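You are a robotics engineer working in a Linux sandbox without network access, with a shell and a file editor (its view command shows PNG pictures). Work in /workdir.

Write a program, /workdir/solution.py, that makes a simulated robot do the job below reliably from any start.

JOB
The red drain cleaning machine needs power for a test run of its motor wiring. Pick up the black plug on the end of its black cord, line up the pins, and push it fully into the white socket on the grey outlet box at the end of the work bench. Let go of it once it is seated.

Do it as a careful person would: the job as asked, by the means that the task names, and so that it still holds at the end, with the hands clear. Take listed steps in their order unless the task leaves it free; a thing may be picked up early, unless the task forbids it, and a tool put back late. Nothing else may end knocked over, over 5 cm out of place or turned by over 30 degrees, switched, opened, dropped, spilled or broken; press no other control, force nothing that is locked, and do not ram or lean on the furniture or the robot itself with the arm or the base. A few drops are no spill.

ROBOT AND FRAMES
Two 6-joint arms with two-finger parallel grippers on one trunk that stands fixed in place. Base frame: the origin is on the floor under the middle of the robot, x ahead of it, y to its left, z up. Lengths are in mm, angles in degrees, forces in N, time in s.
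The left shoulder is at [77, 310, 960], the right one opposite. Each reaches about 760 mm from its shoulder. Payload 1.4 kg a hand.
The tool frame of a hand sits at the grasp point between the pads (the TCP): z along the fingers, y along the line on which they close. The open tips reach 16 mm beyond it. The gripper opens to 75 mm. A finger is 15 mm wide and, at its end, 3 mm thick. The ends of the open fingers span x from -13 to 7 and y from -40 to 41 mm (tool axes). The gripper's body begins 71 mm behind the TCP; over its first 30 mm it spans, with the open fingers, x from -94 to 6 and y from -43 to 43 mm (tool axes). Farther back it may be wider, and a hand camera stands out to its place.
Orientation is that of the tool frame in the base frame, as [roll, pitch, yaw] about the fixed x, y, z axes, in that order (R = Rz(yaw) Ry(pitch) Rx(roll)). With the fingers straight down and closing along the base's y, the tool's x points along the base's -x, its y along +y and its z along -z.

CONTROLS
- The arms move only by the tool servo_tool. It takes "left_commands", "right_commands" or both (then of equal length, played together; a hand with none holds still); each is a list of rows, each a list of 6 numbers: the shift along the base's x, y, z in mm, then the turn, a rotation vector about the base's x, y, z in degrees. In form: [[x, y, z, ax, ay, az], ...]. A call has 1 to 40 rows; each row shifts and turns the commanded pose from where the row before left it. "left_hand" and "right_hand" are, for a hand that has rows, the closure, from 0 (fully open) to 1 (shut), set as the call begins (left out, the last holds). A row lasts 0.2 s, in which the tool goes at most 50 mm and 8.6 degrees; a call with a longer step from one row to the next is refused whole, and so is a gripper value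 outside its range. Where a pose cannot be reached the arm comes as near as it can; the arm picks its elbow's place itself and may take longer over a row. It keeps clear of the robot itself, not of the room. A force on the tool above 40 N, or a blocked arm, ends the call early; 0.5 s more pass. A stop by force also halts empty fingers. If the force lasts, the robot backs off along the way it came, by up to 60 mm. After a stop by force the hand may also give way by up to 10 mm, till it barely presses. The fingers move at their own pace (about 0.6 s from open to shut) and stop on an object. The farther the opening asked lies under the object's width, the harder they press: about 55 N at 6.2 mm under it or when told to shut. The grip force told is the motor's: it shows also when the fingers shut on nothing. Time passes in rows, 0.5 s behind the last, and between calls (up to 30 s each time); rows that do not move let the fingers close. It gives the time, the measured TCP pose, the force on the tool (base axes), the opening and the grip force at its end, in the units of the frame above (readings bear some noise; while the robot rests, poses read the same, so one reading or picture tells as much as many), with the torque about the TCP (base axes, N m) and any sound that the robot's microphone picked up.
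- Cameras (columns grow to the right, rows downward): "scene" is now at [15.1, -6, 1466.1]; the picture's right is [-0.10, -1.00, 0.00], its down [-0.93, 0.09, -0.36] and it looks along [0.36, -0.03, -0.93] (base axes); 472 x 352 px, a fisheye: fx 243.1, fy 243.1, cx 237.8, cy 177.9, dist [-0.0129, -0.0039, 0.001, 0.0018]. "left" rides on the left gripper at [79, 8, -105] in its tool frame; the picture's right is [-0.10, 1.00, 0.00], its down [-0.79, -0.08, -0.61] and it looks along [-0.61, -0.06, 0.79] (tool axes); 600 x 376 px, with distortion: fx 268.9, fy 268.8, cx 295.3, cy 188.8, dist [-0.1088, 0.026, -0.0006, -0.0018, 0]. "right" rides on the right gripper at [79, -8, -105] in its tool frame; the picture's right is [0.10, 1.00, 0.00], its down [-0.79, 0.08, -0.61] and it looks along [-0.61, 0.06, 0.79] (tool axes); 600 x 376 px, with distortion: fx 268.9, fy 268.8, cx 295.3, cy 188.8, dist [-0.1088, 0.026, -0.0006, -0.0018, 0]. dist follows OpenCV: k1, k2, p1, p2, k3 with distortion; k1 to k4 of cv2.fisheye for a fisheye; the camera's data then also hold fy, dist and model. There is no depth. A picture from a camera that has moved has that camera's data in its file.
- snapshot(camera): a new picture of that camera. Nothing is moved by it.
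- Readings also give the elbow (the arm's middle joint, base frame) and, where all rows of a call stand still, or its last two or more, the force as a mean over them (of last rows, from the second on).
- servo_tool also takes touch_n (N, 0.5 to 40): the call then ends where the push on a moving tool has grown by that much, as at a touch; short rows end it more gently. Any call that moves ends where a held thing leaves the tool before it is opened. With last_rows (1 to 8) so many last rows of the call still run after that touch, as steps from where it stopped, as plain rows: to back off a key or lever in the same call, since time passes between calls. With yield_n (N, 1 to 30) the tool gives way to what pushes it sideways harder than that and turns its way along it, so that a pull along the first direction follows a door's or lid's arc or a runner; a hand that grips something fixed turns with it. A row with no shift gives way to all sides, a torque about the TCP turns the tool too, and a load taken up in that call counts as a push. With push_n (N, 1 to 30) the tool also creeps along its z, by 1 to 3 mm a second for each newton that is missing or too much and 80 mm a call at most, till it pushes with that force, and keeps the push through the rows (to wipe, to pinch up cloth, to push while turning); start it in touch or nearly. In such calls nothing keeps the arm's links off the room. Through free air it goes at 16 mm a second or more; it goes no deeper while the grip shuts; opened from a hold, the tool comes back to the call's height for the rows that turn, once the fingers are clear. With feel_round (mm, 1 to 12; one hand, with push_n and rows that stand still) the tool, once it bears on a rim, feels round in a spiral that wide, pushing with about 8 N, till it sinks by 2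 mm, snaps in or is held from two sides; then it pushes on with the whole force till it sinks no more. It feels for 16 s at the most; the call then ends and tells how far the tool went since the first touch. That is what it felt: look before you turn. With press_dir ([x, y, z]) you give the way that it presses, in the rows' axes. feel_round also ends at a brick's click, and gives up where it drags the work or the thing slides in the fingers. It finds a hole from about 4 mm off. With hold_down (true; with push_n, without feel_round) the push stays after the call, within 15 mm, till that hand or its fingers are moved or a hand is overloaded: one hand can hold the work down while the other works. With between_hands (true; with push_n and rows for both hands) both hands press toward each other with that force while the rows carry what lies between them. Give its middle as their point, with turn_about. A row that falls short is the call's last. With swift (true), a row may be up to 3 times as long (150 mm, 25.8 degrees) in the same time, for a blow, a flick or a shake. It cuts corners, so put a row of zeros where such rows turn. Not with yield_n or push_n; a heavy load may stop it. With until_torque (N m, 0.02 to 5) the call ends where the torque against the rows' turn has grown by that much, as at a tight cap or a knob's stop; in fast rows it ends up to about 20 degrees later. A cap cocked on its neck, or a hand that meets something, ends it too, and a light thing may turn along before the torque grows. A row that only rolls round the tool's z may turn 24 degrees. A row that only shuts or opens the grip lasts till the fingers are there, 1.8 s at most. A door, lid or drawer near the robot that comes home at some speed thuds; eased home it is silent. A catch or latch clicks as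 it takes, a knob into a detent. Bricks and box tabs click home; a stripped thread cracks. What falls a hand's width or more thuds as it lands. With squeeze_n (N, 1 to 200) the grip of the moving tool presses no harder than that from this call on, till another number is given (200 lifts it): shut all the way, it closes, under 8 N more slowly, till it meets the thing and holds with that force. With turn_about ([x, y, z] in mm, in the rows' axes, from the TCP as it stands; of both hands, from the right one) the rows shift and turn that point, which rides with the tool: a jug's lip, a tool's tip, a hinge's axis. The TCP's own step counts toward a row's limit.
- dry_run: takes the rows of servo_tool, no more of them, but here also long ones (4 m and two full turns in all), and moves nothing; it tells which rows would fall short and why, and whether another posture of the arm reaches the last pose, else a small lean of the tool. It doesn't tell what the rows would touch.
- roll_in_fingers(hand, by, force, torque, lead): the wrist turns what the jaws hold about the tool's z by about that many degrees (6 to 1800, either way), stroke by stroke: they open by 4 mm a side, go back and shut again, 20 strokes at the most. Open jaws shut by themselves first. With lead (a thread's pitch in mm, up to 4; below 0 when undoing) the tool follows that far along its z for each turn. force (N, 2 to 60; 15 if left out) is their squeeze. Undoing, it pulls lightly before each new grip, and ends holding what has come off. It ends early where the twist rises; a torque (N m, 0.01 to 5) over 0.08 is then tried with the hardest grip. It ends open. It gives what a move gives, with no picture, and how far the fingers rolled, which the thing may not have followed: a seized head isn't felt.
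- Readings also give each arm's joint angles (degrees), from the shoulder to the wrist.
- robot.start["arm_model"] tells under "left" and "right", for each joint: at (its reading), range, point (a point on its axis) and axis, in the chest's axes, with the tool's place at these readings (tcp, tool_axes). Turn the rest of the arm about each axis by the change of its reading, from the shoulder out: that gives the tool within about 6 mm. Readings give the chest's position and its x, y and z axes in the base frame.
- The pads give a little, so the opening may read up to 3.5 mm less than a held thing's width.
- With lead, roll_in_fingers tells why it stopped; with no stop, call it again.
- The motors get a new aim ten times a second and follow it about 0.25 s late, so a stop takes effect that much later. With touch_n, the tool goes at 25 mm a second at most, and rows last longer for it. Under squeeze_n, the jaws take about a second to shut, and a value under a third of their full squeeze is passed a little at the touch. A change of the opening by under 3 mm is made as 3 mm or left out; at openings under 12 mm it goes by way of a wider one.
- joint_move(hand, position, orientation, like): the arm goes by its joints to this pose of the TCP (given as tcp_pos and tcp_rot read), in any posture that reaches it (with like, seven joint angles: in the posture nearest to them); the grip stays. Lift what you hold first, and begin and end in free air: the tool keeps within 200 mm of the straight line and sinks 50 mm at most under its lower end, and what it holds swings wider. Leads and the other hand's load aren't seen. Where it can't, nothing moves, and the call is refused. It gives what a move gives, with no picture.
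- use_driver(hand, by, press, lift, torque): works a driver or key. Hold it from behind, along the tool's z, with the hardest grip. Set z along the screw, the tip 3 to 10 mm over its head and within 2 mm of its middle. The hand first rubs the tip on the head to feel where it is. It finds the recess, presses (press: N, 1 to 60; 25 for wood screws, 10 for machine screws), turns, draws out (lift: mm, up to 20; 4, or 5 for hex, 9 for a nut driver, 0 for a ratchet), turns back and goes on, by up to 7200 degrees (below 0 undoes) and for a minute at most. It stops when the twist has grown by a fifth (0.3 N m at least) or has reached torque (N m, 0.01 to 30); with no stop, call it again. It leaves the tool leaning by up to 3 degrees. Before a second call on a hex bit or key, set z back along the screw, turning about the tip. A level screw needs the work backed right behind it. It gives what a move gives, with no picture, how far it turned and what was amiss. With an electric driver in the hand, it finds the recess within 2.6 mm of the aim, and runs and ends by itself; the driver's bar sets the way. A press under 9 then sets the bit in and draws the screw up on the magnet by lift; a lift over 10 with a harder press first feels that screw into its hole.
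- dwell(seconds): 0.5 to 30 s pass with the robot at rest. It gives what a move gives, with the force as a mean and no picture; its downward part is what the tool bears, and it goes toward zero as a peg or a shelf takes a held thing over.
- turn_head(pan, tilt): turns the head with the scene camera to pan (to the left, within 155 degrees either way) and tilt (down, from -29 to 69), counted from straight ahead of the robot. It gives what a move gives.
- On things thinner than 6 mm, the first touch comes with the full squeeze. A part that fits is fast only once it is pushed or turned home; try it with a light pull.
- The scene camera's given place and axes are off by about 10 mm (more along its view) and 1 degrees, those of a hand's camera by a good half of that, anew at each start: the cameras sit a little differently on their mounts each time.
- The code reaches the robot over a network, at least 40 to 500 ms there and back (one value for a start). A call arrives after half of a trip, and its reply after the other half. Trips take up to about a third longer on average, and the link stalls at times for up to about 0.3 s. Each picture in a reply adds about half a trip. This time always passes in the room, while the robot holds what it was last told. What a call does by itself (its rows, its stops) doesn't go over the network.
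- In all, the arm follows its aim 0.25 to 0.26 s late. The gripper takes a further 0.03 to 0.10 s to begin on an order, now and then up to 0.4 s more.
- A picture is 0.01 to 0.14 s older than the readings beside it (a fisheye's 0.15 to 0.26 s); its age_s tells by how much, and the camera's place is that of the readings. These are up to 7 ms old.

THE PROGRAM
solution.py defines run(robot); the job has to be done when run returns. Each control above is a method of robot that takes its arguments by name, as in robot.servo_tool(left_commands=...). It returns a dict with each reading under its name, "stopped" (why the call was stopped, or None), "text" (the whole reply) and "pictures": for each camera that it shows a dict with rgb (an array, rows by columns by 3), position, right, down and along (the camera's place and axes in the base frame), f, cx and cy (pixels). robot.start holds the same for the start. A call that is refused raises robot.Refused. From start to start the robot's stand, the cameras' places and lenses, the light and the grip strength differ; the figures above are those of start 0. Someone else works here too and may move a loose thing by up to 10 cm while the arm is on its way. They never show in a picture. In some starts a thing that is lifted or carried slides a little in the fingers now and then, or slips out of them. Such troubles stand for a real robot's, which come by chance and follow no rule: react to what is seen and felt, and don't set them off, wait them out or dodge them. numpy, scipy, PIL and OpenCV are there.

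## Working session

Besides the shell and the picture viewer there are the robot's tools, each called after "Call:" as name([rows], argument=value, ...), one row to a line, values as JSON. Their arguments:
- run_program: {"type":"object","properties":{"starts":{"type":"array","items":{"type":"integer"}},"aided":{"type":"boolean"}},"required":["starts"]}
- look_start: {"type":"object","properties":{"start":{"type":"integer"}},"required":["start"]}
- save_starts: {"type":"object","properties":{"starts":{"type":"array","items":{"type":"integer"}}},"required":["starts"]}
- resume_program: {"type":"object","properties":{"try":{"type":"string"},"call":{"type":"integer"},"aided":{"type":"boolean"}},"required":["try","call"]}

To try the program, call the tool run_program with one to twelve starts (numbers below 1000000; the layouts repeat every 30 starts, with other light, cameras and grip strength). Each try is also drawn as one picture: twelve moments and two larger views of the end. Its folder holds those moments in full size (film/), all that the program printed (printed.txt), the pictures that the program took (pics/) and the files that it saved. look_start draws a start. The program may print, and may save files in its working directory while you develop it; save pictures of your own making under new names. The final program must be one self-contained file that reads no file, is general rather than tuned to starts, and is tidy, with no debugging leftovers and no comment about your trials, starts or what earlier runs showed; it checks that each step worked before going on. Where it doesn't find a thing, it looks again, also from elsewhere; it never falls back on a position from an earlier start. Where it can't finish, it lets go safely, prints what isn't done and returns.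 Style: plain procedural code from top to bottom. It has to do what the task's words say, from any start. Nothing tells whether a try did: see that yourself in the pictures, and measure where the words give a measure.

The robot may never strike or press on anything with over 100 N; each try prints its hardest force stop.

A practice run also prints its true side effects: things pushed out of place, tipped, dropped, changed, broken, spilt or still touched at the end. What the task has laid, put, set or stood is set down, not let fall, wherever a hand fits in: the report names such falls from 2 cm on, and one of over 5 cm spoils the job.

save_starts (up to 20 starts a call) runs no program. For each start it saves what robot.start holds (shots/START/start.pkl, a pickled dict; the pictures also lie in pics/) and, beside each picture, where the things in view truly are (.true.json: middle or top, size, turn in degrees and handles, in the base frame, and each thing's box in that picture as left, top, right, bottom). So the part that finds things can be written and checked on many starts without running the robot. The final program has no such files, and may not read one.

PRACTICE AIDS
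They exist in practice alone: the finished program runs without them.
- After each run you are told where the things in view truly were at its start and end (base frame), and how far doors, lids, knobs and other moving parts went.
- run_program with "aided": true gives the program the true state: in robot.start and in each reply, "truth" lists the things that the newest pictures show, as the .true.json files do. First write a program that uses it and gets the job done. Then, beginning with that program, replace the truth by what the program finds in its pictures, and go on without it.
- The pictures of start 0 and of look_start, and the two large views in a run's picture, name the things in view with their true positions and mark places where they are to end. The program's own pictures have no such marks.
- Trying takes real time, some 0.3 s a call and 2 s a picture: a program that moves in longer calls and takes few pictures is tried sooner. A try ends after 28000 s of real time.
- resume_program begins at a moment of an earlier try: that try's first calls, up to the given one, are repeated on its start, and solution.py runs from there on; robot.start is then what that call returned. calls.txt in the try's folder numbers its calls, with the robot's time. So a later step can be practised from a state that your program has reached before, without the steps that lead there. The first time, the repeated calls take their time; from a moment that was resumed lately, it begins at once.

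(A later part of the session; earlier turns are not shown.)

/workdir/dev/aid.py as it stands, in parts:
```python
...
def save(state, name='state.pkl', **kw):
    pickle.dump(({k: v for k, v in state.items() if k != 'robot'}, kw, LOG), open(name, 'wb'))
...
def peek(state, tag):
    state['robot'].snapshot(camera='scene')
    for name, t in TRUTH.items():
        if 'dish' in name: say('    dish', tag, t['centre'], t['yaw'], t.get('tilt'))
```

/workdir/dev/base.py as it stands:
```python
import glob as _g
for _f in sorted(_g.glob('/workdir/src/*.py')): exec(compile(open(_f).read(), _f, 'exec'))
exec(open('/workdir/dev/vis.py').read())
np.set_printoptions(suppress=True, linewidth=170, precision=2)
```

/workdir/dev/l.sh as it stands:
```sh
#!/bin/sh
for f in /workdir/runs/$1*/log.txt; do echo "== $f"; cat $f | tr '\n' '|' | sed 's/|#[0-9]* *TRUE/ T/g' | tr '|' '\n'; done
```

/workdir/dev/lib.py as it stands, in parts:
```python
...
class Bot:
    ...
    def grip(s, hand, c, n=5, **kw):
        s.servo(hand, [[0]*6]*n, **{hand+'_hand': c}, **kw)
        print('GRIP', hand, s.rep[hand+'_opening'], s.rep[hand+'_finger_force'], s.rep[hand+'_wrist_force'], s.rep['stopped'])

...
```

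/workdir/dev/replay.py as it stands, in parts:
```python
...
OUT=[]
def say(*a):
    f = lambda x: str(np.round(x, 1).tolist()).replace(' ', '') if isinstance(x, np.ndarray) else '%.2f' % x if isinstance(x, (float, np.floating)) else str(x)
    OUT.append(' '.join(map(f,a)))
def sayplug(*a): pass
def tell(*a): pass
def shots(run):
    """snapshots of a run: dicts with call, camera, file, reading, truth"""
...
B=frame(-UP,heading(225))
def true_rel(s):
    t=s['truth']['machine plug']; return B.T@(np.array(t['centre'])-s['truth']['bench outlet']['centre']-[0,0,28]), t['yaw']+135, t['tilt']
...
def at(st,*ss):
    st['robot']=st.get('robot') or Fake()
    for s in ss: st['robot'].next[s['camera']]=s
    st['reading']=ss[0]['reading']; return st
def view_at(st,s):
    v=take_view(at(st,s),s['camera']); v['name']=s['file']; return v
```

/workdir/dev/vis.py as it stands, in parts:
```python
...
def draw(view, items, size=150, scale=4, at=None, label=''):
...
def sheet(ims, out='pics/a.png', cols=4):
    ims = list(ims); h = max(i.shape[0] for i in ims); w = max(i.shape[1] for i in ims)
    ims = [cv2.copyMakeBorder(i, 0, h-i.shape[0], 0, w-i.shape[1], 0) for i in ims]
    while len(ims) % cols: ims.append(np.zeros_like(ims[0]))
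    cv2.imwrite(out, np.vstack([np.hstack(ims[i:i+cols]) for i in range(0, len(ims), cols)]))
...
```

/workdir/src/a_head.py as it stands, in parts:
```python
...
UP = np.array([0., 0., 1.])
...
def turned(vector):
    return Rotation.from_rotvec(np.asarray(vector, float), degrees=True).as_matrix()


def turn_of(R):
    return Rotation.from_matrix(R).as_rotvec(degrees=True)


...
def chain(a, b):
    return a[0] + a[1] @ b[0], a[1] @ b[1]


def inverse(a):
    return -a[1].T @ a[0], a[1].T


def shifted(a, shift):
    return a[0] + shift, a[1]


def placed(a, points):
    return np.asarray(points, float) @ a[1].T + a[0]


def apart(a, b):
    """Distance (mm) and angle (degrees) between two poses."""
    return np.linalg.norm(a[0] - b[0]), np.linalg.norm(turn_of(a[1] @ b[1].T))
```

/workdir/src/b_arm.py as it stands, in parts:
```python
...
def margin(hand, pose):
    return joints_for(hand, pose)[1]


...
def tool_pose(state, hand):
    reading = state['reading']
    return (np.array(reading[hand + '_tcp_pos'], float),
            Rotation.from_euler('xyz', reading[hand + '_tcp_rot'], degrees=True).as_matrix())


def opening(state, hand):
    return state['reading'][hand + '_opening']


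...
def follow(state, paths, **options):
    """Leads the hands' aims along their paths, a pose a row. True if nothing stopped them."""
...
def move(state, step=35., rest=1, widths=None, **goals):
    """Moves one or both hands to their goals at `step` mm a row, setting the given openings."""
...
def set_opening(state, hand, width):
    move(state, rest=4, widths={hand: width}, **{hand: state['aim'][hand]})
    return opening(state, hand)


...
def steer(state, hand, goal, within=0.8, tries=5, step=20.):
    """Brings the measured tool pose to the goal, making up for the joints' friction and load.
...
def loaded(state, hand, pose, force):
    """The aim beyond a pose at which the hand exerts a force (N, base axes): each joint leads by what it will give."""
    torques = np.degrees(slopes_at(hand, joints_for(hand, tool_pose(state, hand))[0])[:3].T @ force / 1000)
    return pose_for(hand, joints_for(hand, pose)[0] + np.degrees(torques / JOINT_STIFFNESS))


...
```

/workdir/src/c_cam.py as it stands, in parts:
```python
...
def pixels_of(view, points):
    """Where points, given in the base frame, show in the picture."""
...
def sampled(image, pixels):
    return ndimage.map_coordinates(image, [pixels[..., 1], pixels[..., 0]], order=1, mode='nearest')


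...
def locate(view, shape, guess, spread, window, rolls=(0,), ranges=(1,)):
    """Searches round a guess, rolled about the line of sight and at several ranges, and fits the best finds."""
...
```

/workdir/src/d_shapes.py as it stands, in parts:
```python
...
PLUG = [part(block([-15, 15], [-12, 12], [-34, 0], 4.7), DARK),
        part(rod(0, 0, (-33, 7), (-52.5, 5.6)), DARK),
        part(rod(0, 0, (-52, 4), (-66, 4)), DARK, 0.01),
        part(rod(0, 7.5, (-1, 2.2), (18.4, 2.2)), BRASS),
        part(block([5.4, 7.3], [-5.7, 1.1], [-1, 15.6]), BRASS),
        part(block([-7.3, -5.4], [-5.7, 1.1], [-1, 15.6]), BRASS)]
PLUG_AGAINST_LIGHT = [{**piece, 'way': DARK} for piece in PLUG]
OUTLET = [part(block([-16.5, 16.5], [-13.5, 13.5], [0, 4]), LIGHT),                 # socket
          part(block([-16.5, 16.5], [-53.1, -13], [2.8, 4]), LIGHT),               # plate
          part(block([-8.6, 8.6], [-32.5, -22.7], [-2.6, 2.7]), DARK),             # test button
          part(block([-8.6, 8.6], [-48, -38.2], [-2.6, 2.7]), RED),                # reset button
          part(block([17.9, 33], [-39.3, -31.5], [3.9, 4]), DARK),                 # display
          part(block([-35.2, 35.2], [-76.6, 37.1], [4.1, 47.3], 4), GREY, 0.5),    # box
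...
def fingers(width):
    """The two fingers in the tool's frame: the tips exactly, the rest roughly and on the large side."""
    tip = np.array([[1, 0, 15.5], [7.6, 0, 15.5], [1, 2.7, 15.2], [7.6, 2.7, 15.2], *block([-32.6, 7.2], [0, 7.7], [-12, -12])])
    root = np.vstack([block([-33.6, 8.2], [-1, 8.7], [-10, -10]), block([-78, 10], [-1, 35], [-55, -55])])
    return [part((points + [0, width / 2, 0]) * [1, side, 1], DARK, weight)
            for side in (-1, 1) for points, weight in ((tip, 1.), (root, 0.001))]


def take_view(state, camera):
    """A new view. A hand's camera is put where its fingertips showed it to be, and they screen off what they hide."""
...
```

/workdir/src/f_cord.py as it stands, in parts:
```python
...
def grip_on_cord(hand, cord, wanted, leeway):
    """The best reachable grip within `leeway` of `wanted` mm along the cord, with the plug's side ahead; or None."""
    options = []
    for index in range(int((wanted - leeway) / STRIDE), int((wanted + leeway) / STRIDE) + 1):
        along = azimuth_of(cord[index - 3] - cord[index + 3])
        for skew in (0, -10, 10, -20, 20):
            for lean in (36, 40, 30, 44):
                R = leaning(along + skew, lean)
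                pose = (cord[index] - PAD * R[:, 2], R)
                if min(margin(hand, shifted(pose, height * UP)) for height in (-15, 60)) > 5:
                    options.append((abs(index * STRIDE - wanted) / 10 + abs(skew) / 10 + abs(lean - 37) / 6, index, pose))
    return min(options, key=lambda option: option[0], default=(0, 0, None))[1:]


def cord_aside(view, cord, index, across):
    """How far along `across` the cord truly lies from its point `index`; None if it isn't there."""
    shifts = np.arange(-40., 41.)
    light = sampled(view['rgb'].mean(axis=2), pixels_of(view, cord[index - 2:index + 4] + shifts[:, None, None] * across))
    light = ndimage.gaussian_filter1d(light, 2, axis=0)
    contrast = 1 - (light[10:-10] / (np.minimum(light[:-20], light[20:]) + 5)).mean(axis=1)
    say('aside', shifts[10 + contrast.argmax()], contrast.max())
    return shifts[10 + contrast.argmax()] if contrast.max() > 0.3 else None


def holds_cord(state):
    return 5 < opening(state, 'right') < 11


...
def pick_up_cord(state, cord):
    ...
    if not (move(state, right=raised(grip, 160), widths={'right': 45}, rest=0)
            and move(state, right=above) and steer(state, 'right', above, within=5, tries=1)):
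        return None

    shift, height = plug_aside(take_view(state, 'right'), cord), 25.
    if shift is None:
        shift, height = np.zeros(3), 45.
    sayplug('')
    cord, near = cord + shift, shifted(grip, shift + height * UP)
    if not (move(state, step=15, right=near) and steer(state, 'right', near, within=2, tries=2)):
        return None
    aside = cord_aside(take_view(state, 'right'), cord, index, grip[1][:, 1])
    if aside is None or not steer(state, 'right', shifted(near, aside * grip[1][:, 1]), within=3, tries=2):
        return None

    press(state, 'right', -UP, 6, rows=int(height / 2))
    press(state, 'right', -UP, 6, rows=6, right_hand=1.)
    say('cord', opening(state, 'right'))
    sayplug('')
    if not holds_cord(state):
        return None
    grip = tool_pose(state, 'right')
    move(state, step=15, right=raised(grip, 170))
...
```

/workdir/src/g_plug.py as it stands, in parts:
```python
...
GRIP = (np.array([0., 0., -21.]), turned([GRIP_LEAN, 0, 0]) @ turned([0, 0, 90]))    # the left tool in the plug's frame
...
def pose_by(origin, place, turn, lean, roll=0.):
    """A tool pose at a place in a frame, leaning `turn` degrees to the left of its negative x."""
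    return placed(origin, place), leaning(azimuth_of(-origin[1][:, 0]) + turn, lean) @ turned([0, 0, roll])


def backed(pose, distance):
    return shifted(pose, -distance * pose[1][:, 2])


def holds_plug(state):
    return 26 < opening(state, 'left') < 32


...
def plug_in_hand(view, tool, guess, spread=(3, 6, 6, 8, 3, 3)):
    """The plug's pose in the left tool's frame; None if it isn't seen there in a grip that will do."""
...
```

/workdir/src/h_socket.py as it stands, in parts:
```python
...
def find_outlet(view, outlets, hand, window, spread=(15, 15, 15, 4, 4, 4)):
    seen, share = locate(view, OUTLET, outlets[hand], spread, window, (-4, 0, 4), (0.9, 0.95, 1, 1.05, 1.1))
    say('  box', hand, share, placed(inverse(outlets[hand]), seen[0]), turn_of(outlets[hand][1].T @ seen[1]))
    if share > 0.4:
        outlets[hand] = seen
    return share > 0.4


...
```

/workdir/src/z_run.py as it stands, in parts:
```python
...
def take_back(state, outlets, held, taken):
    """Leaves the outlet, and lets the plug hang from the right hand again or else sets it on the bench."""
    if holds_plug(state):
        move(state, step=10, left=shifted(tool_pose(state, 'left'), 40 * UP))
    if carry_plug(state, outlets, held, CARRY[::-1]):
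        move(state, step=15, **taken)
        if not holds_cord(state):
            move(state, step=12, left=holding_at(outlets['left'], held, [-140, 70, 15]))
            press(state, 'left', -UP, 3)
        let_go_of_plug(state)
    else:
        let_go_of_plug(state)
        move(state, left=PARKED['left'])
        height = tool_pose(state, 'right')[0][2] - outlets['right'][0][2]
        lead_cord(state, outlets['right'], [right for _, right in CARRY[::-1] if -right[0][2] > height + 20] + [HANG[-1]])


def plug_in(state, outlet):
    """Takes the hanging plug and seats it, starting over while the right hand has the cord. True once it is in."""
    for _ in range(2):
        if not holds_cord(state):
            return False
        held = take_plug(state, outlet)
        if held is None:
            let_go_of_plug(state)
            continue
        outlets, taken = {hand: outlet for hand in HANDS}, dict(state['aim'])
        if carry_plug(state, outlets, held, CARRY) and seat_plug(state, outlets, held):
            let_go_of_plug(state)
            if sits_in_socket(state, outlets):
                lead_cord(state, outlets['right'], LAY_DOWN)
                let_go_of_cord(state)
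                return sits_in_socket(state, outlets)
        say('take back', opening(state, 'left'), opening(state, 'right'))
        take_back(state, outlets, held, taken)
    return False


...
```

View /workdir/pics/a.png

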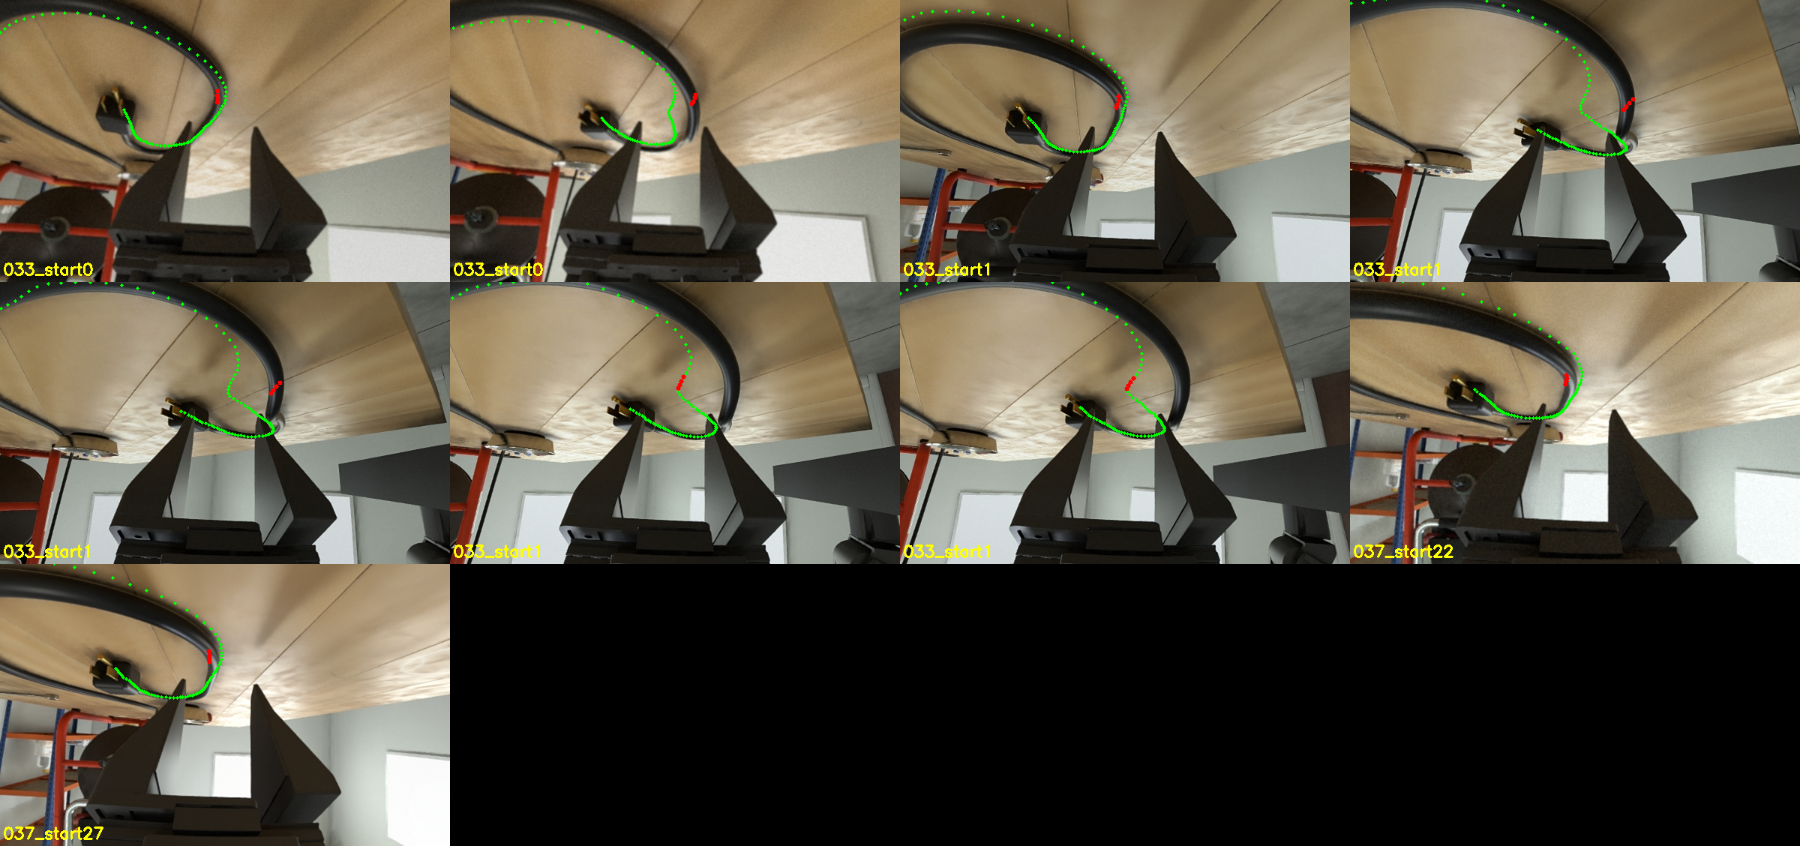

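```bash
cd /workdir; python3 - <<'E'
def sub(f,a,b):
    s=open(f).read(); assert a in s,(f,a); open(f,'w').write(s.replace(a,b))
s=open('src/f_cord.py').read()
i=s.index("    shifts = np.arange(-40., 41.)"); j=s.index("def holds_cord")
s=s[:i]+'''    shifts = np.arange(-60., 61.)
    red = sampled(view['rgb'][..., 0], pixels_of(view, cord[index - 1:index + 3] + shifts[:, None, None] * across))
    red = ndimage.gaussian_filter1d(red, 1.5, axis=0)
    contrast = 1 - red[11:-11] / (np.minimum(red[:-22], red[22:]) + 5)
    contrast = ndimage.gaussian_filter1d(ndimage.maximum_filter1d(contrast, 7, axis=0).mean(axis=1), 1.5)
    best = np.argmax(contrast - np.abs(shifts[11:-11]) / 200)
    say('aside', shifts[11 + best], contrast[best])
    return shifts[11 + best] if contrast[best] > 0.3 else None


'''+s[j:]
open('src/f_cord.py','w').write(s)
sub('src/f_cord.py',"cord[index - 3] - cord[index + 3]","cord[index - 6] - cord[index + 6]")
sub('src/f_cord.py','''    cord, near = cord + shift, shifted(grip, shift + height * UP)
    if not (move(state, step=15, right=near) and steer(state, 'right', near, within=2, tries=2)):
        return None
    aside = cord_aside(take_view(state, 'right'), cord, index, grip[1][:, 1])
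    if aside is None or not steer(state, 'right', shifted(near, aside * grip[1][:, 1]), within=3, tries=2):
        return None
''','''    near = shifted(grip, shift + height * UP)
    if not (move(state, step=15, right=near) and steer(state, 'right', near, within=2, tries=2)):
        return None
    for _ in range(3):
        aside = cord_aside(take_view(state, 'right'), cord + shift, index, grip[1][:, 1])
        if aside is None:
            return None
        shift = shift + aside * grip[1][:, 1]
        if not steer(state, 'right', shifted(grip, shift + height * UP), within=3, tries=2):
            return None
        if abs(aside) < 15:
            break
''')
E
cat > dev/m28.py <<'E'
exec(open('/workdir/dev/replay.py').read())
ims=[]; rows=[]
for d in sorted(glob.glob('runs/037*')):
    run=d.split('/')[1]; st,S=shots(run); held=inverse(GRIP); prev=None
    for s in S:
        if s['camera']!='left' or not 26<s['reading']['left_opening']<32: continue
        rel,yaw,tilt=true_rel(s)
        v=view_at(st,s); tool=tool_pose(st,'left')
        low=rel[2]>-14
        h=plug_in_hand(v,tool,held,[3,0.1,6,0.1,3,0.1] if low else (3,2,6,2,3,1)); sh1=float(OUT[-1].split()[1])
        if h is None: print(run,s['call'],'no plug',OUT[-1]); continue
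        if not low: held=h
        if rel[2]<-36 or abs(rel[1])>15: continue
        plug=chain(tool,h)
        guess=chain(plug,(-rel*[0,1,1],np.eye(3)))
        if prev is not None and low: guess=(guess[0],prev)
        v['screens']+=[(p,plug) for p in PLUG[:2]]
        o={'left':guess}; find_outlet(v,o,'left',30,[6,10,6,0.1,2,0.1] if low else [6,10,6,2,2,2]); sh2=float(OUT[-1].split()[2])
        if not low: prev=o['left'][1]
        e=chain(inverse(o['left']),plug); mid=placed(e,[0,0,-17])+[0,0,17]
        rows.append((int(run[-2:]),low,sh1,sh2,*(mid-rel),e[0][0],rel[0],yaw,tilt,*turn_of(e[1])))
        if low and len(ims)<40: ims.append(draw(v,[(PLUG,plug),(OUTLET,o['left'])],size=220,scale=2,at=pixels_of(v,plug[0]),label='%.1f %.1f'%(mid[0],rel[0])))
R=np.array(rows,float); np.save('dev/low.npy',R)
for s in np.unique(R[:,0]):
    for low in (0,1):
        r=R[(R[:,0]==s)&(R[:,1]==low)]; print(int(s),low,len(r),'sh',r[:,2:4].min(0),'err',r[:,4:7].mean(0),'sd',r[:,4:7].std(0),'A',r[:,8].mean().round(1),'yaw %.1f tilt %.1f'%tuple(r[:,9:11].mean(0)),r[:,11:].mean(0))
sheet(ims[::5],cols=4)
E
python3 dev/m28.py
```

```text
037_start20 68 no plug held 0.43 [-1.4,0.6,1.5] [-7.2,0.5,1.2] -7.36
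037_start20 93 no plug held 0.37 [-1.2,0.8,1.3] [-6.9,1.0,1.4] -7.44
037_start21 66 no plug held 0.43 [-1.3,-1.1,1.5] [-3.2,-0.1,-0.2] -6.50
037_start22 64 no plug held 0.41 [1.9,1.2,-0.7] [-2.2,-0.5,-0.1] -8.53
037_start22 69 no plug held 0.29 [1.2,1.2,-0.9] [-2.2,-0.3,-0.1] -8.69
037_start22 93 no plug held 0.37 [1.5,0.8,-1.0] [-1.9,-0.2,-0.4] -8.78
037_start23 69 no plug held 0.40 [1.0,-0.3,2.1] [-4.7,0.7,2.1] -6.22
037_start26 61 no plug held 0.38 [0.7,-1.2,1.9] [-0.2,-0.0,0.9] -5.49
037_start26 66 no plug held 0.40 [1.0,-1.2,2.0] [-0.2,0.2,0.9] -5.38
037_start26 71 no plug held 0.41 [0.5,-1.2,1.8] [-0.2,0.0,0.9] -5.66
037_start26 100 no plug held 0.34 [0.4,-1.5,1.8] [-0.9,0.1,1.6] -5.71
037_start26 128 no plug held 0.43 [0.3,-1.7,1.9] [-1.8,0.2,2.9] -5.86
037_start26 133 no plug held 0.40 [0.3,-1.7,2.2] [-1.8,0.2,2.9] -5.52
037_start26 158 no plug held 0.40 [0.5,-1.4,2.3] [-2.6,0.2,2.8] -5.61
037_start26 183 no plug held 0.43 [0.3,-1.6,2.0] [-2.8,0.3,3.1] -5.95
037_start26 188 no plug held 0.41 [0.4,-1.6,2.0] [-2.8,0.2,3.1] -5.86
037_start26 193 no plug held 0.43 [0.1,-1.6,2.2] [-2.8,0.3,3.1] -5.74
037_start26 257 no plug held 0.42 [0.7,3.1,2.0] [-1.4,0.1,2.5] -5.60
037_start26 262 no plug held 0.34 [0.5,3.1,1.8] [-1.4,0.2,2.5] -5.83
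037_start26 281 no plug held 0.42 [0.5,3.0,1.7] [-1.9,0.2,2.8] -6.00
037_start26 286 no plug held 0.33 [0.5,3.0,2.0] [-1.9,0.4,2.8] -5.71
037_start26 306 no plug held 0.40 [0.8,2.9,1.9] [-1.7,0.1,2.8] -5.79
037_start26 331 no plug held 0.32 [0.6,3.1,2.1] [-1.4,0.2,2.8] -5.49
037_start27 79 no plug held 0.36 [0.7,0.7,-2.2] [0.3,0.3,0.1] -9.55
037_start27 104 no plug held 0.36 [1.2,1.1,-1.9] [-0.3,0.3,0.0] -9.36
037_start27 129 no plug held 0.39 [1.1,1.3,-2.2] [-0.4,0.3,0.1] -9.69
037_start27 154 no plug held 0.36 [0.6,1.3,-1.8] [-0.9,0.5,0.1] -9.32
037_start27 159 no plug held 0.45 [1.0,1.3,-1.8] [-0.9,0.2,0.1] -9.37
037_start27 183 no plug held 0.36 [1.0,1.4,-1.9] [-0.6,0.4,-0.2] -9.36
18 0 1 sh [0.8  0.74] err [ 1.04 -3.82 -0.02] sd [0. 0. 0.] A 0.7 yaw 3.0 tilt 1.0 [ 1.77 -1.04 -1.3 ]
18 1 1 sh [0.52 0.63] err [ 0.48 -3.87 -0.39] sd [0. 0. 0.] A -0.7 yaw 2.0 tilt 2.0 [ 0.93  1.04 -0.42]
19 0 2 sh [0.72 0.75] err [ 0.76 -3.83 -0.49] sd [0.22 0.64 0.02] A -0.0 yaw 2.0 tilt 1.0 [ 1.67 -0.21 -1.09]
19 1 1 sh [0.45 0.67] err [ 0.76 -3.7  -0.35] sd [0. 0. 0.] A 0.7 yaw 2.0 tilt 1.0 [ 1.82 -0.45 -0.49]
20 0 3 sh [0.81 0.56] err [0.71 3.74 0.85] sd [0.18 5.29 0.92] A -0.7 yaw 1.3 tilt 3.0 [-1.13 -0.36  0.75]
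20 1 2 sh [0.48 0.56] err [-0.76 -8.29 -0.1 ] sd [2.11 7.24 1.5 ] A -2.1 yaw 1.0 tilt 3.0 [-2.12  0.08  0.94]
21 0 1 sh [0.77 0.6 ] err [-0.26 -2.4   0.44] sd [0. 0. 0.] A 0.7 yaw 0.0 tilt 1.0 [ 1.09  0.04 -0.72]
21 1 2 sh [0.48 0.44] err [-0.6  -5.93  1.19] sd [0.63 1.54 1.6 ] A -0.4 yaw 0.0 tilt 1.0 [ 1.21 -0.41 -0.48]
22 0 3 sh [0.78 0.62] err [ 1.23 -3.96 -0.4 ] sd [0.13 0.66 0.29] A -1.6 yaw 0.0 tilt 1.3 [ 0.68 -0.29 -0.35]
22 1 1 sh [0.48 0.55] err [-0.94 -5.25  0.33] sd [0. 0. 0.] A -2.1 yaw 0.0 tilt 2.0 [ 1.02  1.88 -0.18]
23 0 2 sh [0.72 0.68] err [ 0.35 -1.52 -0.13] sd [0.2  0.54 0.03] A 0.4 yaw 3.5 tilt 2.5 [-1.31 -0.34 -0.91]
23 1 1 sh [0.52 0.57] err [ -4.16 -16.87  -1.69] sd [0. 0. 0.] A -0.7 yaw 2.0 tilt 3.0 [-2.65 -0.55 -0.19]
24 0 3 sh [0.87 0.66] err [ 0.62 -2.53 -0.25] sd [0.26 0.49 0.05] A -2.4 yaw 0.7 tilt 1.3 [ 1.01 -0.02 -0.91]
24 1 1 sh [0.49 0.37] err [ 0.71  0.25 -0.01] sd [0. 0. 0.] A -0.7 yaw 0.0 tilt 1.0 [ 0.61 -0.02 -0.17]
26 0 12 sh [0.79 0.63] err [ 0.94 -1.33 -0.01] sd [0.4  0.34 0.28] A -1.6 yaw 2.8 tilt 0.3 [-0.22 -0.17 -0.86]
26 1 7 sh [0.45 0.57] err [-0.91 -6.84 -0.24] sd [1.69 5.84 0.38] A -2.9 yaw 2.4 tilt 0.4 [ 0.21  0.39 -0.64]
27 0 7 sh [0.79 0.7 ] err [ 0.83 -4.48  0.  ] sd [0.29 0.44 0.27] A -0.7 yaw 1.3 tilt 1.0 [-0.2  -0.28 -0.59]
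27 1 5 sh [0.48 0.48] err [ -0.77 -10.59  -0.69] sd [1.45 4.7  0.44] A -2.1 yaw 1.0 tilt 1.0 [ 0.79 -0.07 -0.06]
29 0 2 sh [0.84 0.63] err [ 0.77 -3.1  -0.67] sd [0.21 0.04 0.12] A -0.7 yaw 0.0 tilt 1.0 [ 0.84 -0.42 -0.01]
29 1 2 sh [0.48 0.59] err [ 0.95 -4.24 -0.44] sd [0.18 0.21 0.09] A -1.1 yaw 0.0 tilt 1.5 [0.02 0.27 0.18]
```

View /workdir/pics/a.png

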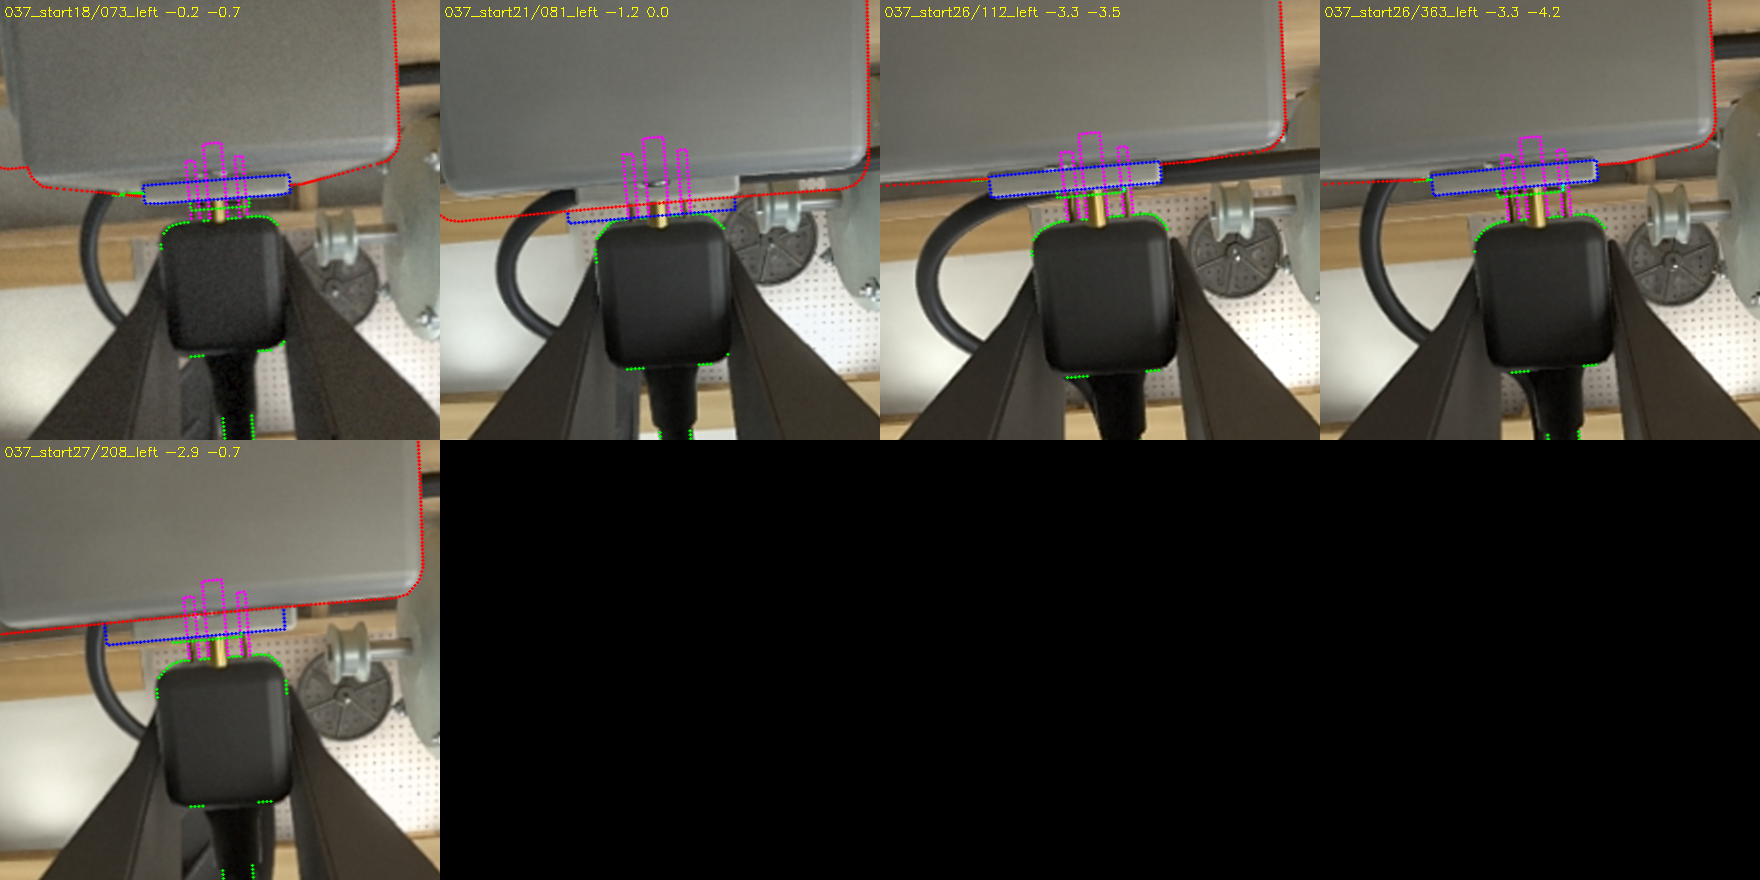

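```bash
cd /workdir; cat > dev/m29.py <<'E'
exec(open('/workdir/dev/replay.py').read())
for d in sorted(glob.glob('runs/03[47]*')):
    run=d.split('/')[1]
    try: st,S=shots(run)
    except: continue
    prev=None; rows=[]
    for s in S:
        if s['camera']!='right' or not 26<s['reading']['left_opening']<32: continue
        rel,yaw,tilt=true_rel(s); at(st,s); p=chain(tool_pose(st,'left'),inverse(GRIP)); c=B.T@placed(p,[0,0,-27])
        if prev is not None and rel[2]-prev[0][2]>12 and rel[2]>-14:
            rows.append((*(rel-prev[0]),*(c-prev[1]),*turn_of(B.T@p[1])))
        prev=(rel,c)
    if rows:
        R=np.array(rows); print(run,len(R),'true',R[:,:3].mean(0),'read',R[:,3:6].mean(0),'diff',(R[:,:3]-R[:,3:6]).mean(0),'rot',R[:,6:].mean(0))
E
python3 dev/m29.py
```

```text
034_start1 1 true [-0.71 -4.95 17.  ] read [-0.21 -4.34 18.21] diff [-0.49 -0.61 -1.21] rot [ 5.47  1.57 -0.97]
034_start14 1 true [ 0.71  0.71 20.  ] read [ 1.39  1.14 21.5 ] diff [-0.69 -0.43 -1.5 ] rot [ 1.9  -0.04  2.52]
034_start15 4 true [-1.24 -0.53 22.75] read [-0.48 -1.   23.2 ] diff [-0.76  0.47 -0.45] rot [ 6.9  -3.38  2.88]
034_start16 1 true [-0.71  0.71 22.  ] read [-0.8   0.74 21.9 ] diff [ 0.09 -0.03  0.1 ] rot [-0.9  -0.5  -0.08]
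034_start17 1 true [ 2.12 -0.71 22.  ] read [ 1.91 -0.89 21.9 ] diff [0.21 0.19 0.1 ] rot [-1.19  0.61 -1.44]
034_start2 1 true [-1.41  1.41 21.  ] read [-0.94  1.41 21.3 ] diff [-0.48  0.   -0.3 ] rot [2.1  2.28 0.18]
034_start7 1 true [-2.83  1.41 23.  ] read [-2.06  1.09 23.5 ] diff [-0.76  0.33 -0.5 ] rot [-0.05 -1.06  2.84]
037_start18 1 true [-1.41  0.   22.  ] read [-0.84 -0.23 22.2 ] diff [-0.58  0.23 -0.2 ] rot [-0.43  2.73 -1.73]
037_start19 1 true [ 2.12 -2.12 19.  ] read [ 2.22 -1.91 19.8 ] diff [-0.1  -0.21 -0.8 ] rot [-1.33  2.33  1.26]
037_start20 2 true [-1.06 -0.35 21.5 ] read [-0.17  0.1  22.14] diff [-0.89 -0.46 -0.64] rot [ 4.68 -1.04  0.64]
037_start21 1 true [-0.71 -0.71 17.  ] read [-0.26  0.03 18.4 ] diff [-0.45 -0.74 -1.4 ] rot [2.68 2.07 0.43]
037_start22 2 true [-0.71 -0.71 22.  ] read [-0.45 -0.25 22.85] diff [-0.26 -0.46 -0.85] rot [ 4.34 -1.77  1.27]
037_start23 1 true [-1.41 -1.41 17.  ] read [-0.39 -1.22 18.2 ] diff [-1.03 -0.19 -1.2 ] rot [ 5.01  0.36 -0.89]
037_start24 1 true [ 0.  0. 20.] read [ 0.82  0.25 20.5 ] diff [-0.82 -0.25 -0.5 ] rot [3.71 0.85 0.41]
037_start26 9 true [-1.57  0.63 21.67] read [-0.98  0.22 21.79] diff [-0.59  0.41 -0.12] rot [ 3.81 -3.48 -0.9 ]
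037_start27 5 true [-1.7  -0.28 22.4 ] read [-0.99  0.05 23.31] diff [-0.71 -0.33 -0.91] rot [ 5.41 -2.09 -0.47]
037_start29 1 true [ 0.  0. 17.] read [ 0.01 -0.65 17.7 ] diff [-0.01  0.65 -0.7 ] rot [ 1.5  -0.05 -0.39]
```

```bash
cd /workdir; cp src/h_socket.py dev/old/h_socket_037.py; cat > src/h_socket.py <<'E'
# ---------------------------------------------------------------- plugging in
# Each arm is a little off from its readings, so `outlets` keeps the outlet's pose as each camera sees it.
# A wrist's turn is read far worse than its shifts, so shifts go along the axes that the head saw.

# The way to the outlet: the plug's place and turn, and the right hand's place, turn, lean and roll.
# The right hand leads the cord behind the box and ends looking at the socket from the side.
CARRY = ((([-170, 85, -180], [0, 30, 0]), ([-105, -50, -245], 5, 92)),
         (([-100, 50, -175], [0, 15, 0]), ([-30, -100, -240], 0, 88)),
         (([0, 60, -120], [0, 0, 0]), ([10, -140, -160], 10, 75)),
         (([0, 60, -65], [-8, 0, 0]), ([35, -110, -70], -10, 45, -15)))
LAY_DOWN = (([20, -120, -60], 0, 45, -15), ([0, -122, 25], 5, 45, -10))         # the right hand, with the cord
PUSH = (2, 4, 7, 10, 13, 16, 19, 21, 21, 21, 18, 15, 12, 9, 6, 3, 0, 0)         # N, row by row
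AIMS = ((1, 0), (1, 0), (2.8, 0), (1, 2), (1, -2), (-1, 0))     # mm beside the socket, against the cord's pull
PIN_LENGTH = 18.


def holding_at(outlets, held, place, turn=(0, 0, 0)):
    """The left tool's pose that brings the plug's face to a place by the outlet."""
    origin, axes = outlets['left']
    return chain((origin + outlets['scene'][1] @ place, axes @ turned(turn)), inverse(held))


def plug_by_outlet(state, outlets, held):
    face, axes = chain(tool_pose(state, 'left'), held)
    return (face - outlets['left'][0]) @ outlets['scene'][1], outlets['left'][1].T @ axes


def note_plug(state, outlets, held, plug):
    """Takes it as known that the held plug now has this pose by the outlet."""
    face, axes = chain(tool_pose(state, 'left'), held)
    outlets['left'] = (face - outlets['scene'][1] @ plug[0], axes @ plug[1].T)


def carry_plug(state, outlets, held, stages):
    """Moves both hands through the stages. False as soon as the left hand has lost the plug or is stopped."""
    for left, right in stages:
        goals = {'left': holding_at(outlets, held, *left), 'right': pose_by(outlets['right'], *right)}
        if not any(holds_plug(state) and move(state, step=15, **goals) for _ in range(2)):
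            return False
        peek(state, 'carried')  # dev
    return holds_plug(state)


def find_outlet(view, guess, window, spread=(15, 15, 15, 4, 4, 4)):
    seen, share = locate(view, OUTLET, guess, spread, window, (-4, 0, 4), (0.9, 0.95, 1, 1.05, 1.1))
    say('  box', share, placed(inverse(guess), seen[0]), turn_of(guess[1].T @ seen[1]))
    return seen if share > 0.4 else None


def outlet_from_front(state, outlets, held, view, *search_room):
    """Finds the outlet in a view of the left camera and notes where it lies. Its pose in that view, or None."""
    plug = chain(tool_pose(state, 'left'), held)
    seen = find_outlet(view, chain(plug, inverse(plug_by_outlet(state, outlets, held))), *search_room)
    if seen:
        note_plug(state, outlets, held, chain(inverse(seen), plug))
    return seen


def look_from_front(state, outlets, held, freedom):
    """Corrects by the left camera where plug and outlet lie. The plug's pose in the tool's frame, or None.

    This camera is poor at leans toward itself: `freedom` (0 to 1) is how much say it has in those.
    """
    view, tool = take_view(state, 'left'), tool_pose(state, 'left')
    held = plug_in_hand(view, tool, held, [3, 0.1 + 2 * freedom, 6, 0.1 + 2 * freedom, 3, 0.1 + freedom])
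    if held is not None:
        view['screens'] += [(piece, chain(tool, held)) for piece in PLUG[:2]]
        outlet_from_front(state, outlets, held, view, 30, [6, 10, 6, 0.1 + 2 * freedom, 2, 0.1 + 2 * freedom])
    return held


def look_from_side(state, outlets, held, freedom):
    """Corrects by the right camera where the outlet lies for the left hand. True if plug and outlet were seen."""
    plug = plug_by_outlet(state, outlets, held)
    view = take_view(state, 'right')
    own = view['screens']
    view['screens'] = own + [(piece, chain(outlets['right'], plug)) for piece in PLUG[:2]]
    outlet = find_outlet(view, outlets['right'], 50)
    if outlet is None:
        return False
    outlets['right'], guess = outlet, chain(outlet, plug)
    view['screens'] = own + [(finger, chain(guess, inverse(held))) for finger in fingers(opening(state, 'left'))]
    shape = PLUG_AGAINST_LIGHT if plug[0][2] < -PIN_LENGTH else PLUG[:3]
    seen, share = locate(view, shape, guess, [0.3, 8, 2, 0.1 + 3 * freedom, 0.2, 0.2], 24)
    say('  side', share, plug[0], turn_of(plug[1]), '->', chain(inverse(outlets['right']), seen)[0], turn_of(outlets['right'][1].T @ seen[1]))
    sayplug('')
    if share > 0.45:
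        note_plug(state, outlets, held, chain(inverse(outlet), seen))
    return share > 0.45


def lined_up(state, outlets, held, aim, within):
    plug = plug_by_outlet(state, outlets, held)
    return np.linalg.norm(plug[0][:2] - aim) < within and np.linalg.norm(turn_of(plug[1])[:2]) < 2 * within


def line_up(state, outlets, held, aim):
    """Lowers the pins into their holes in steps, looking at each. The plug's pose in the tool's frame, or None."""
    move(state, step=10, left=holding_at(outlets, held, [0, 0, -45]))
    for height, freedom, within, looks in ((45, 1, 10, 1), (28, 0.4, 2.5, 3), (7, 0, 1.3, 4)):
        for _ in range(looks):
            steer(state, 'left', holding_at(outlets, held, [*aim, -height]), 0.5 + height / 40, 3, step=9)
            if freedom:
                held = look_from_front(state, outlets, held, freedom)
            if held is None or not holds_plug(state):
                return None
            if look_from_side(state, outlets, held, freedom) and lined_up(state, outlets, held, aim, within):
                break
    return held


def push_home(state, outlets, held, aim):
    """Sets the plug on the socket, pushes straight down and pulls lightly. True if the plug stays in."""
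    steer(state, 'left', holding_at(outlets, held, [*aim, -1]), within=0.6, tries=2, step=5)
    tell(state, 'down')
    if not lined_up(state, outlets, held, aim, 3):
        return False
    follow(state, {'left': [loaded(state, 'left', state['aim']['left'], -force * UP) for force in PUSH]})
    tell(state, 'pushed')
    rest, height = state['aim']['left'], tool_pose(state, 'left')[0][2]
    move(state, step=10, rest=2, left=loaded(state, 'left', rest, 3.5 * UP))
    tell(state, 'pulled')
    fast = holds_plug(state) and tool_pose(state, 'left')[0][2] < height + 8
    return fast and move(state, step=10, left=rest)


def seat_plug(state, outlets, held):
    """Lines the plug up and pushes it home, trying round the spot if it won't go. True if it is fast."""
    if not outlet_from_front(state, outlets, held, take_view(state, 'left'), 70):
        return False
    for aim in AIMS:
        held = line_up(state, outlets, held, aim)
        if held is None:
            return False
        if push_home(state, outlets, held, aim):
            return True
    return False


def let_go_of_plug(state):
    """Opens the left hand and draws it straight back."""
    set_opening(state, 'left', 60)
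    move(state, step=12, left=shifted(backed(state['aim']['left'], 60), 20 * UP))


def sits_in_socket(state, outlets):
    """Looks with the open left hand, from several places if need be, whether the plug stands flush on the socket."""
    held = inverse(GRIP)
    for distance, height in ((60, 25), (70, 50), (100, 35)):
        move(state, step=12, left=backed(holding_at(outlets, held, [0, 0, -height]), distance))
        view = take_view(state, 'left')
        own = view['screens']
        seated = chain(chain(tool_pose(state, 'left'), held), inverse(plug_by_outlet(state, outlets, held)))
        view['screens'] = own + [(piece, seated) for piece in PLUG[:2]]
        seated = outlet_from_front(state, outlets, held, view, 30, [6, 3, 6, 1, 2, 1])
        if seated:
            view['screens'] = own
            plug, share = locate(view, PLUG[:3], seated, [4, 0.5, 4, 0.5, 4, 0.5], 12)
            say('sits', share, placed(inverse(seated), plug[0]), apart(plug, seated)[1])
            if share > 0.4 and np.less(apart(plug, seated), [2.5, 4]).all():
                return True
    return False


E
sed -i "s/outlets, taken = {hand: outlet for hand in HANDS}, dict(state\['aim'\])/outlets, taken = dict.fromkeys(('scene', *HANDS), outlet), dict(state['aim'])/; s/holding_at(outlets\['left'\], held/holding_at(outlets, held/" src/z_run.py
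cat > dev/m21.py <<'E'
exec(open('/workdir/dev/replay.py').read())
for xy in ((585,-129),(479,-94),(514,-129),(549,-94)):
    row=[]
    for l,r in CARRY:
        O=[(np.array([xy[0]+dx,xy[1]+dy,807.]),B) for dx in(-25,0,25) for dy in(-25,0,25)]
        ms=[margin('right',pose_by(o,*r)) for o in O]
        ml=[margin('left',holding_at({'left':o,'scene':o},inverse(GRIP),*l)) for o in O]
        row.append('L %d/%d R %d/%d'%(ml[4],min(ml),ms[4],min(ms)))
    print(xy,row)
E
python3 dev/m21.py; dev/l.sh 037_start26 | grep -v '  box\|  side\|held\|dish' | cut -c1-170 | sed -n '1,8p;26,45p'
```

```text
(585, -129) ['L 7/-6 R 29/15', 'L 15/0 R 43/30', 'L 46/29 R 24/9', 'L 38/21 R 33/20']
(479, -94) ['L 43/40 R 45/43', 'L 62/50 R 48/45', 'L 59/50 R 32/29', 'L 63/54 R 66/59']
(514, -129) ['L 39/26 R 48/44', 'L 45/29 R 43/40', 'L 71/55 R 29/26', 'L 64/47 R 66/55']
(549, -94) ['L 25/13 R 43/28', 'L 36/21 R 47/44', 'L 69/53 R 33/30', 'L 62/45 R 49/36']
== /workdir/runs/037_start26/log.txt
#10 bench plug 0.84 [5.6,-20.9,-12.1] T  [-189.5,110.3,62.0] 135.00 90
#13 aside -6.00 0.47
#17 cord 8.10 T  [-190.9,108.9,62.0] 131.00 90
#23 hanging 0.84 [-84.2,-8.0,64.9] [1.5,43.5,10.4] 41.34
#26 approach 90 0.90 [-176.2,100.9,-205.5] [11.1,42.0,-6.7] T  [-194.5,129.4,-198.0] -126.00 48
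#28 approach 40 0.87 [-169.9,104.1,-205.5] [10.3,42.3,-3.7] T  [-194.5,129.4,-197.0] -126.00 48
#31 approach 12 0.89 [-169.0,102.7,-205.7] [10.2,42.5,-10.5] T  [-194.5,129.4,-197.0] -125.00 48 T 29.10 [-194.5,129.4,-196.0] -125.00 48
#207 sits 0.18 [-6.5,0.0,4.5] 4.21
#207 take back 60.30 7.80
#216 hanging 0.91 [-97.7,44.9,73.4] [27.1,28.4,-3.0] 26.34
#219 approach 90 0.87 [-201.3,104.0,-163.4] [30.8,22.8,-20.4] T  [-208.6,135.1,-147.0] -123.00 41
#221 approach 40 0.85 [-196.1,105.8,-160.5] [32.1,21.5,-19.0] T  [-207.9,137.2,-148.0] -122.00 40
#224 approach 12 0.84 [-197.3,107.7,-161.7] [33.6,20.7,-17.3] T  [-207.9,137.2,-148.0] -122.00 40 T 29.40 [-207.2,137.9,-150.0] -123.00 40
#265 down pos [-314.0,-458.3,-838.7] rot [3.5,-3.5,-0.4] F [-2.1,7.5,-1.5]   T  [-3.5,0.7,0.0] -133.00 0
#266 pushed pos [-314.1,-458.3,-838.6] rot [3.9,-3.8,-0.2] F [-2.0,4.9,-2.5]   T  [-3.5,0.7,0.0] -133.00 0
#267 pulled pos [-316.4,-469.0,-856.8] rot [7.3,-4.3,-0.5] F [-3.5,1.8,1.1]   T  [-5.7,-9.9,-17.0] -133.00 3
#289 down pos [-314.3,-457.9,-838.8] rot [3.6,-3.8,-0.8] F [-1.8,8.1,-2.8]   T  [-4.2,1.4,0.0] -132.00 0
#290 pushed pos [-314.5,-458.3,-839.1] rot [3.4,-3.9,-0.8] F [-2.0,5.8,-0.9]   T  [-4.2,0.0,0.0] -132.00 0
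#291 pulled pos [-316.1,-469.0,-857.1] rot [7.4,-4.4,-1.0] F [-3.0,1.1,2.1]   T  [-5.7,-9.9,-17.0] -132.00 3
#309 down pos [-313.3,-456.3,-838.4] rot [3.9,-3.8,-1.1] F [-2.2,0.9,-3.0]   T  [-2.8,2.8,0.0] -132.00 0
#310 pushed pos [-313.1,-456.2,-838.5] rot [4.7,-3.9,-0.9] F [-1.6,5.1,-3.4]   T  [-2.8,2.8,0.0] -132.00 1
#311 pulled pos [-314.5,-463.4,-851.2] rot [7.4,-4.3,-0.8] F [-1.7,3.8,1.0]   T  [-4.2,-4.2,-11.0] -133.00 3
#334 down pos [-310.8,-460.2,-839.8] rot [3.3,-3.3,-0.5] F [-0.7,12.9,-6.0]   T  [-0.0,-1.4,-2.0] -133.00 1
#335 pushed pos [-310.8,-459.8,-838.2] rot [3.0,-3.2,-0.4] F [-1.6,13.3,-6.6]  ['heard: snap'] T  [-0.7,-0.7,0.0] -133.00 1
#336 pulled pos [-311.9,-460.4,-840.1] rot [3.2,-3.4,-0.4] F [-0.7,12.7,-4.6]   T  [-0.7,-0.7,0.0] -133.00 1
#341 sits 0.70 [0.5,-0.3,-0.0] 0.25
#347 sits 0.70 [0.9,-0.2,-0.5] 0.14 T end [0.0,0.0,0.0] -133.00 0
```

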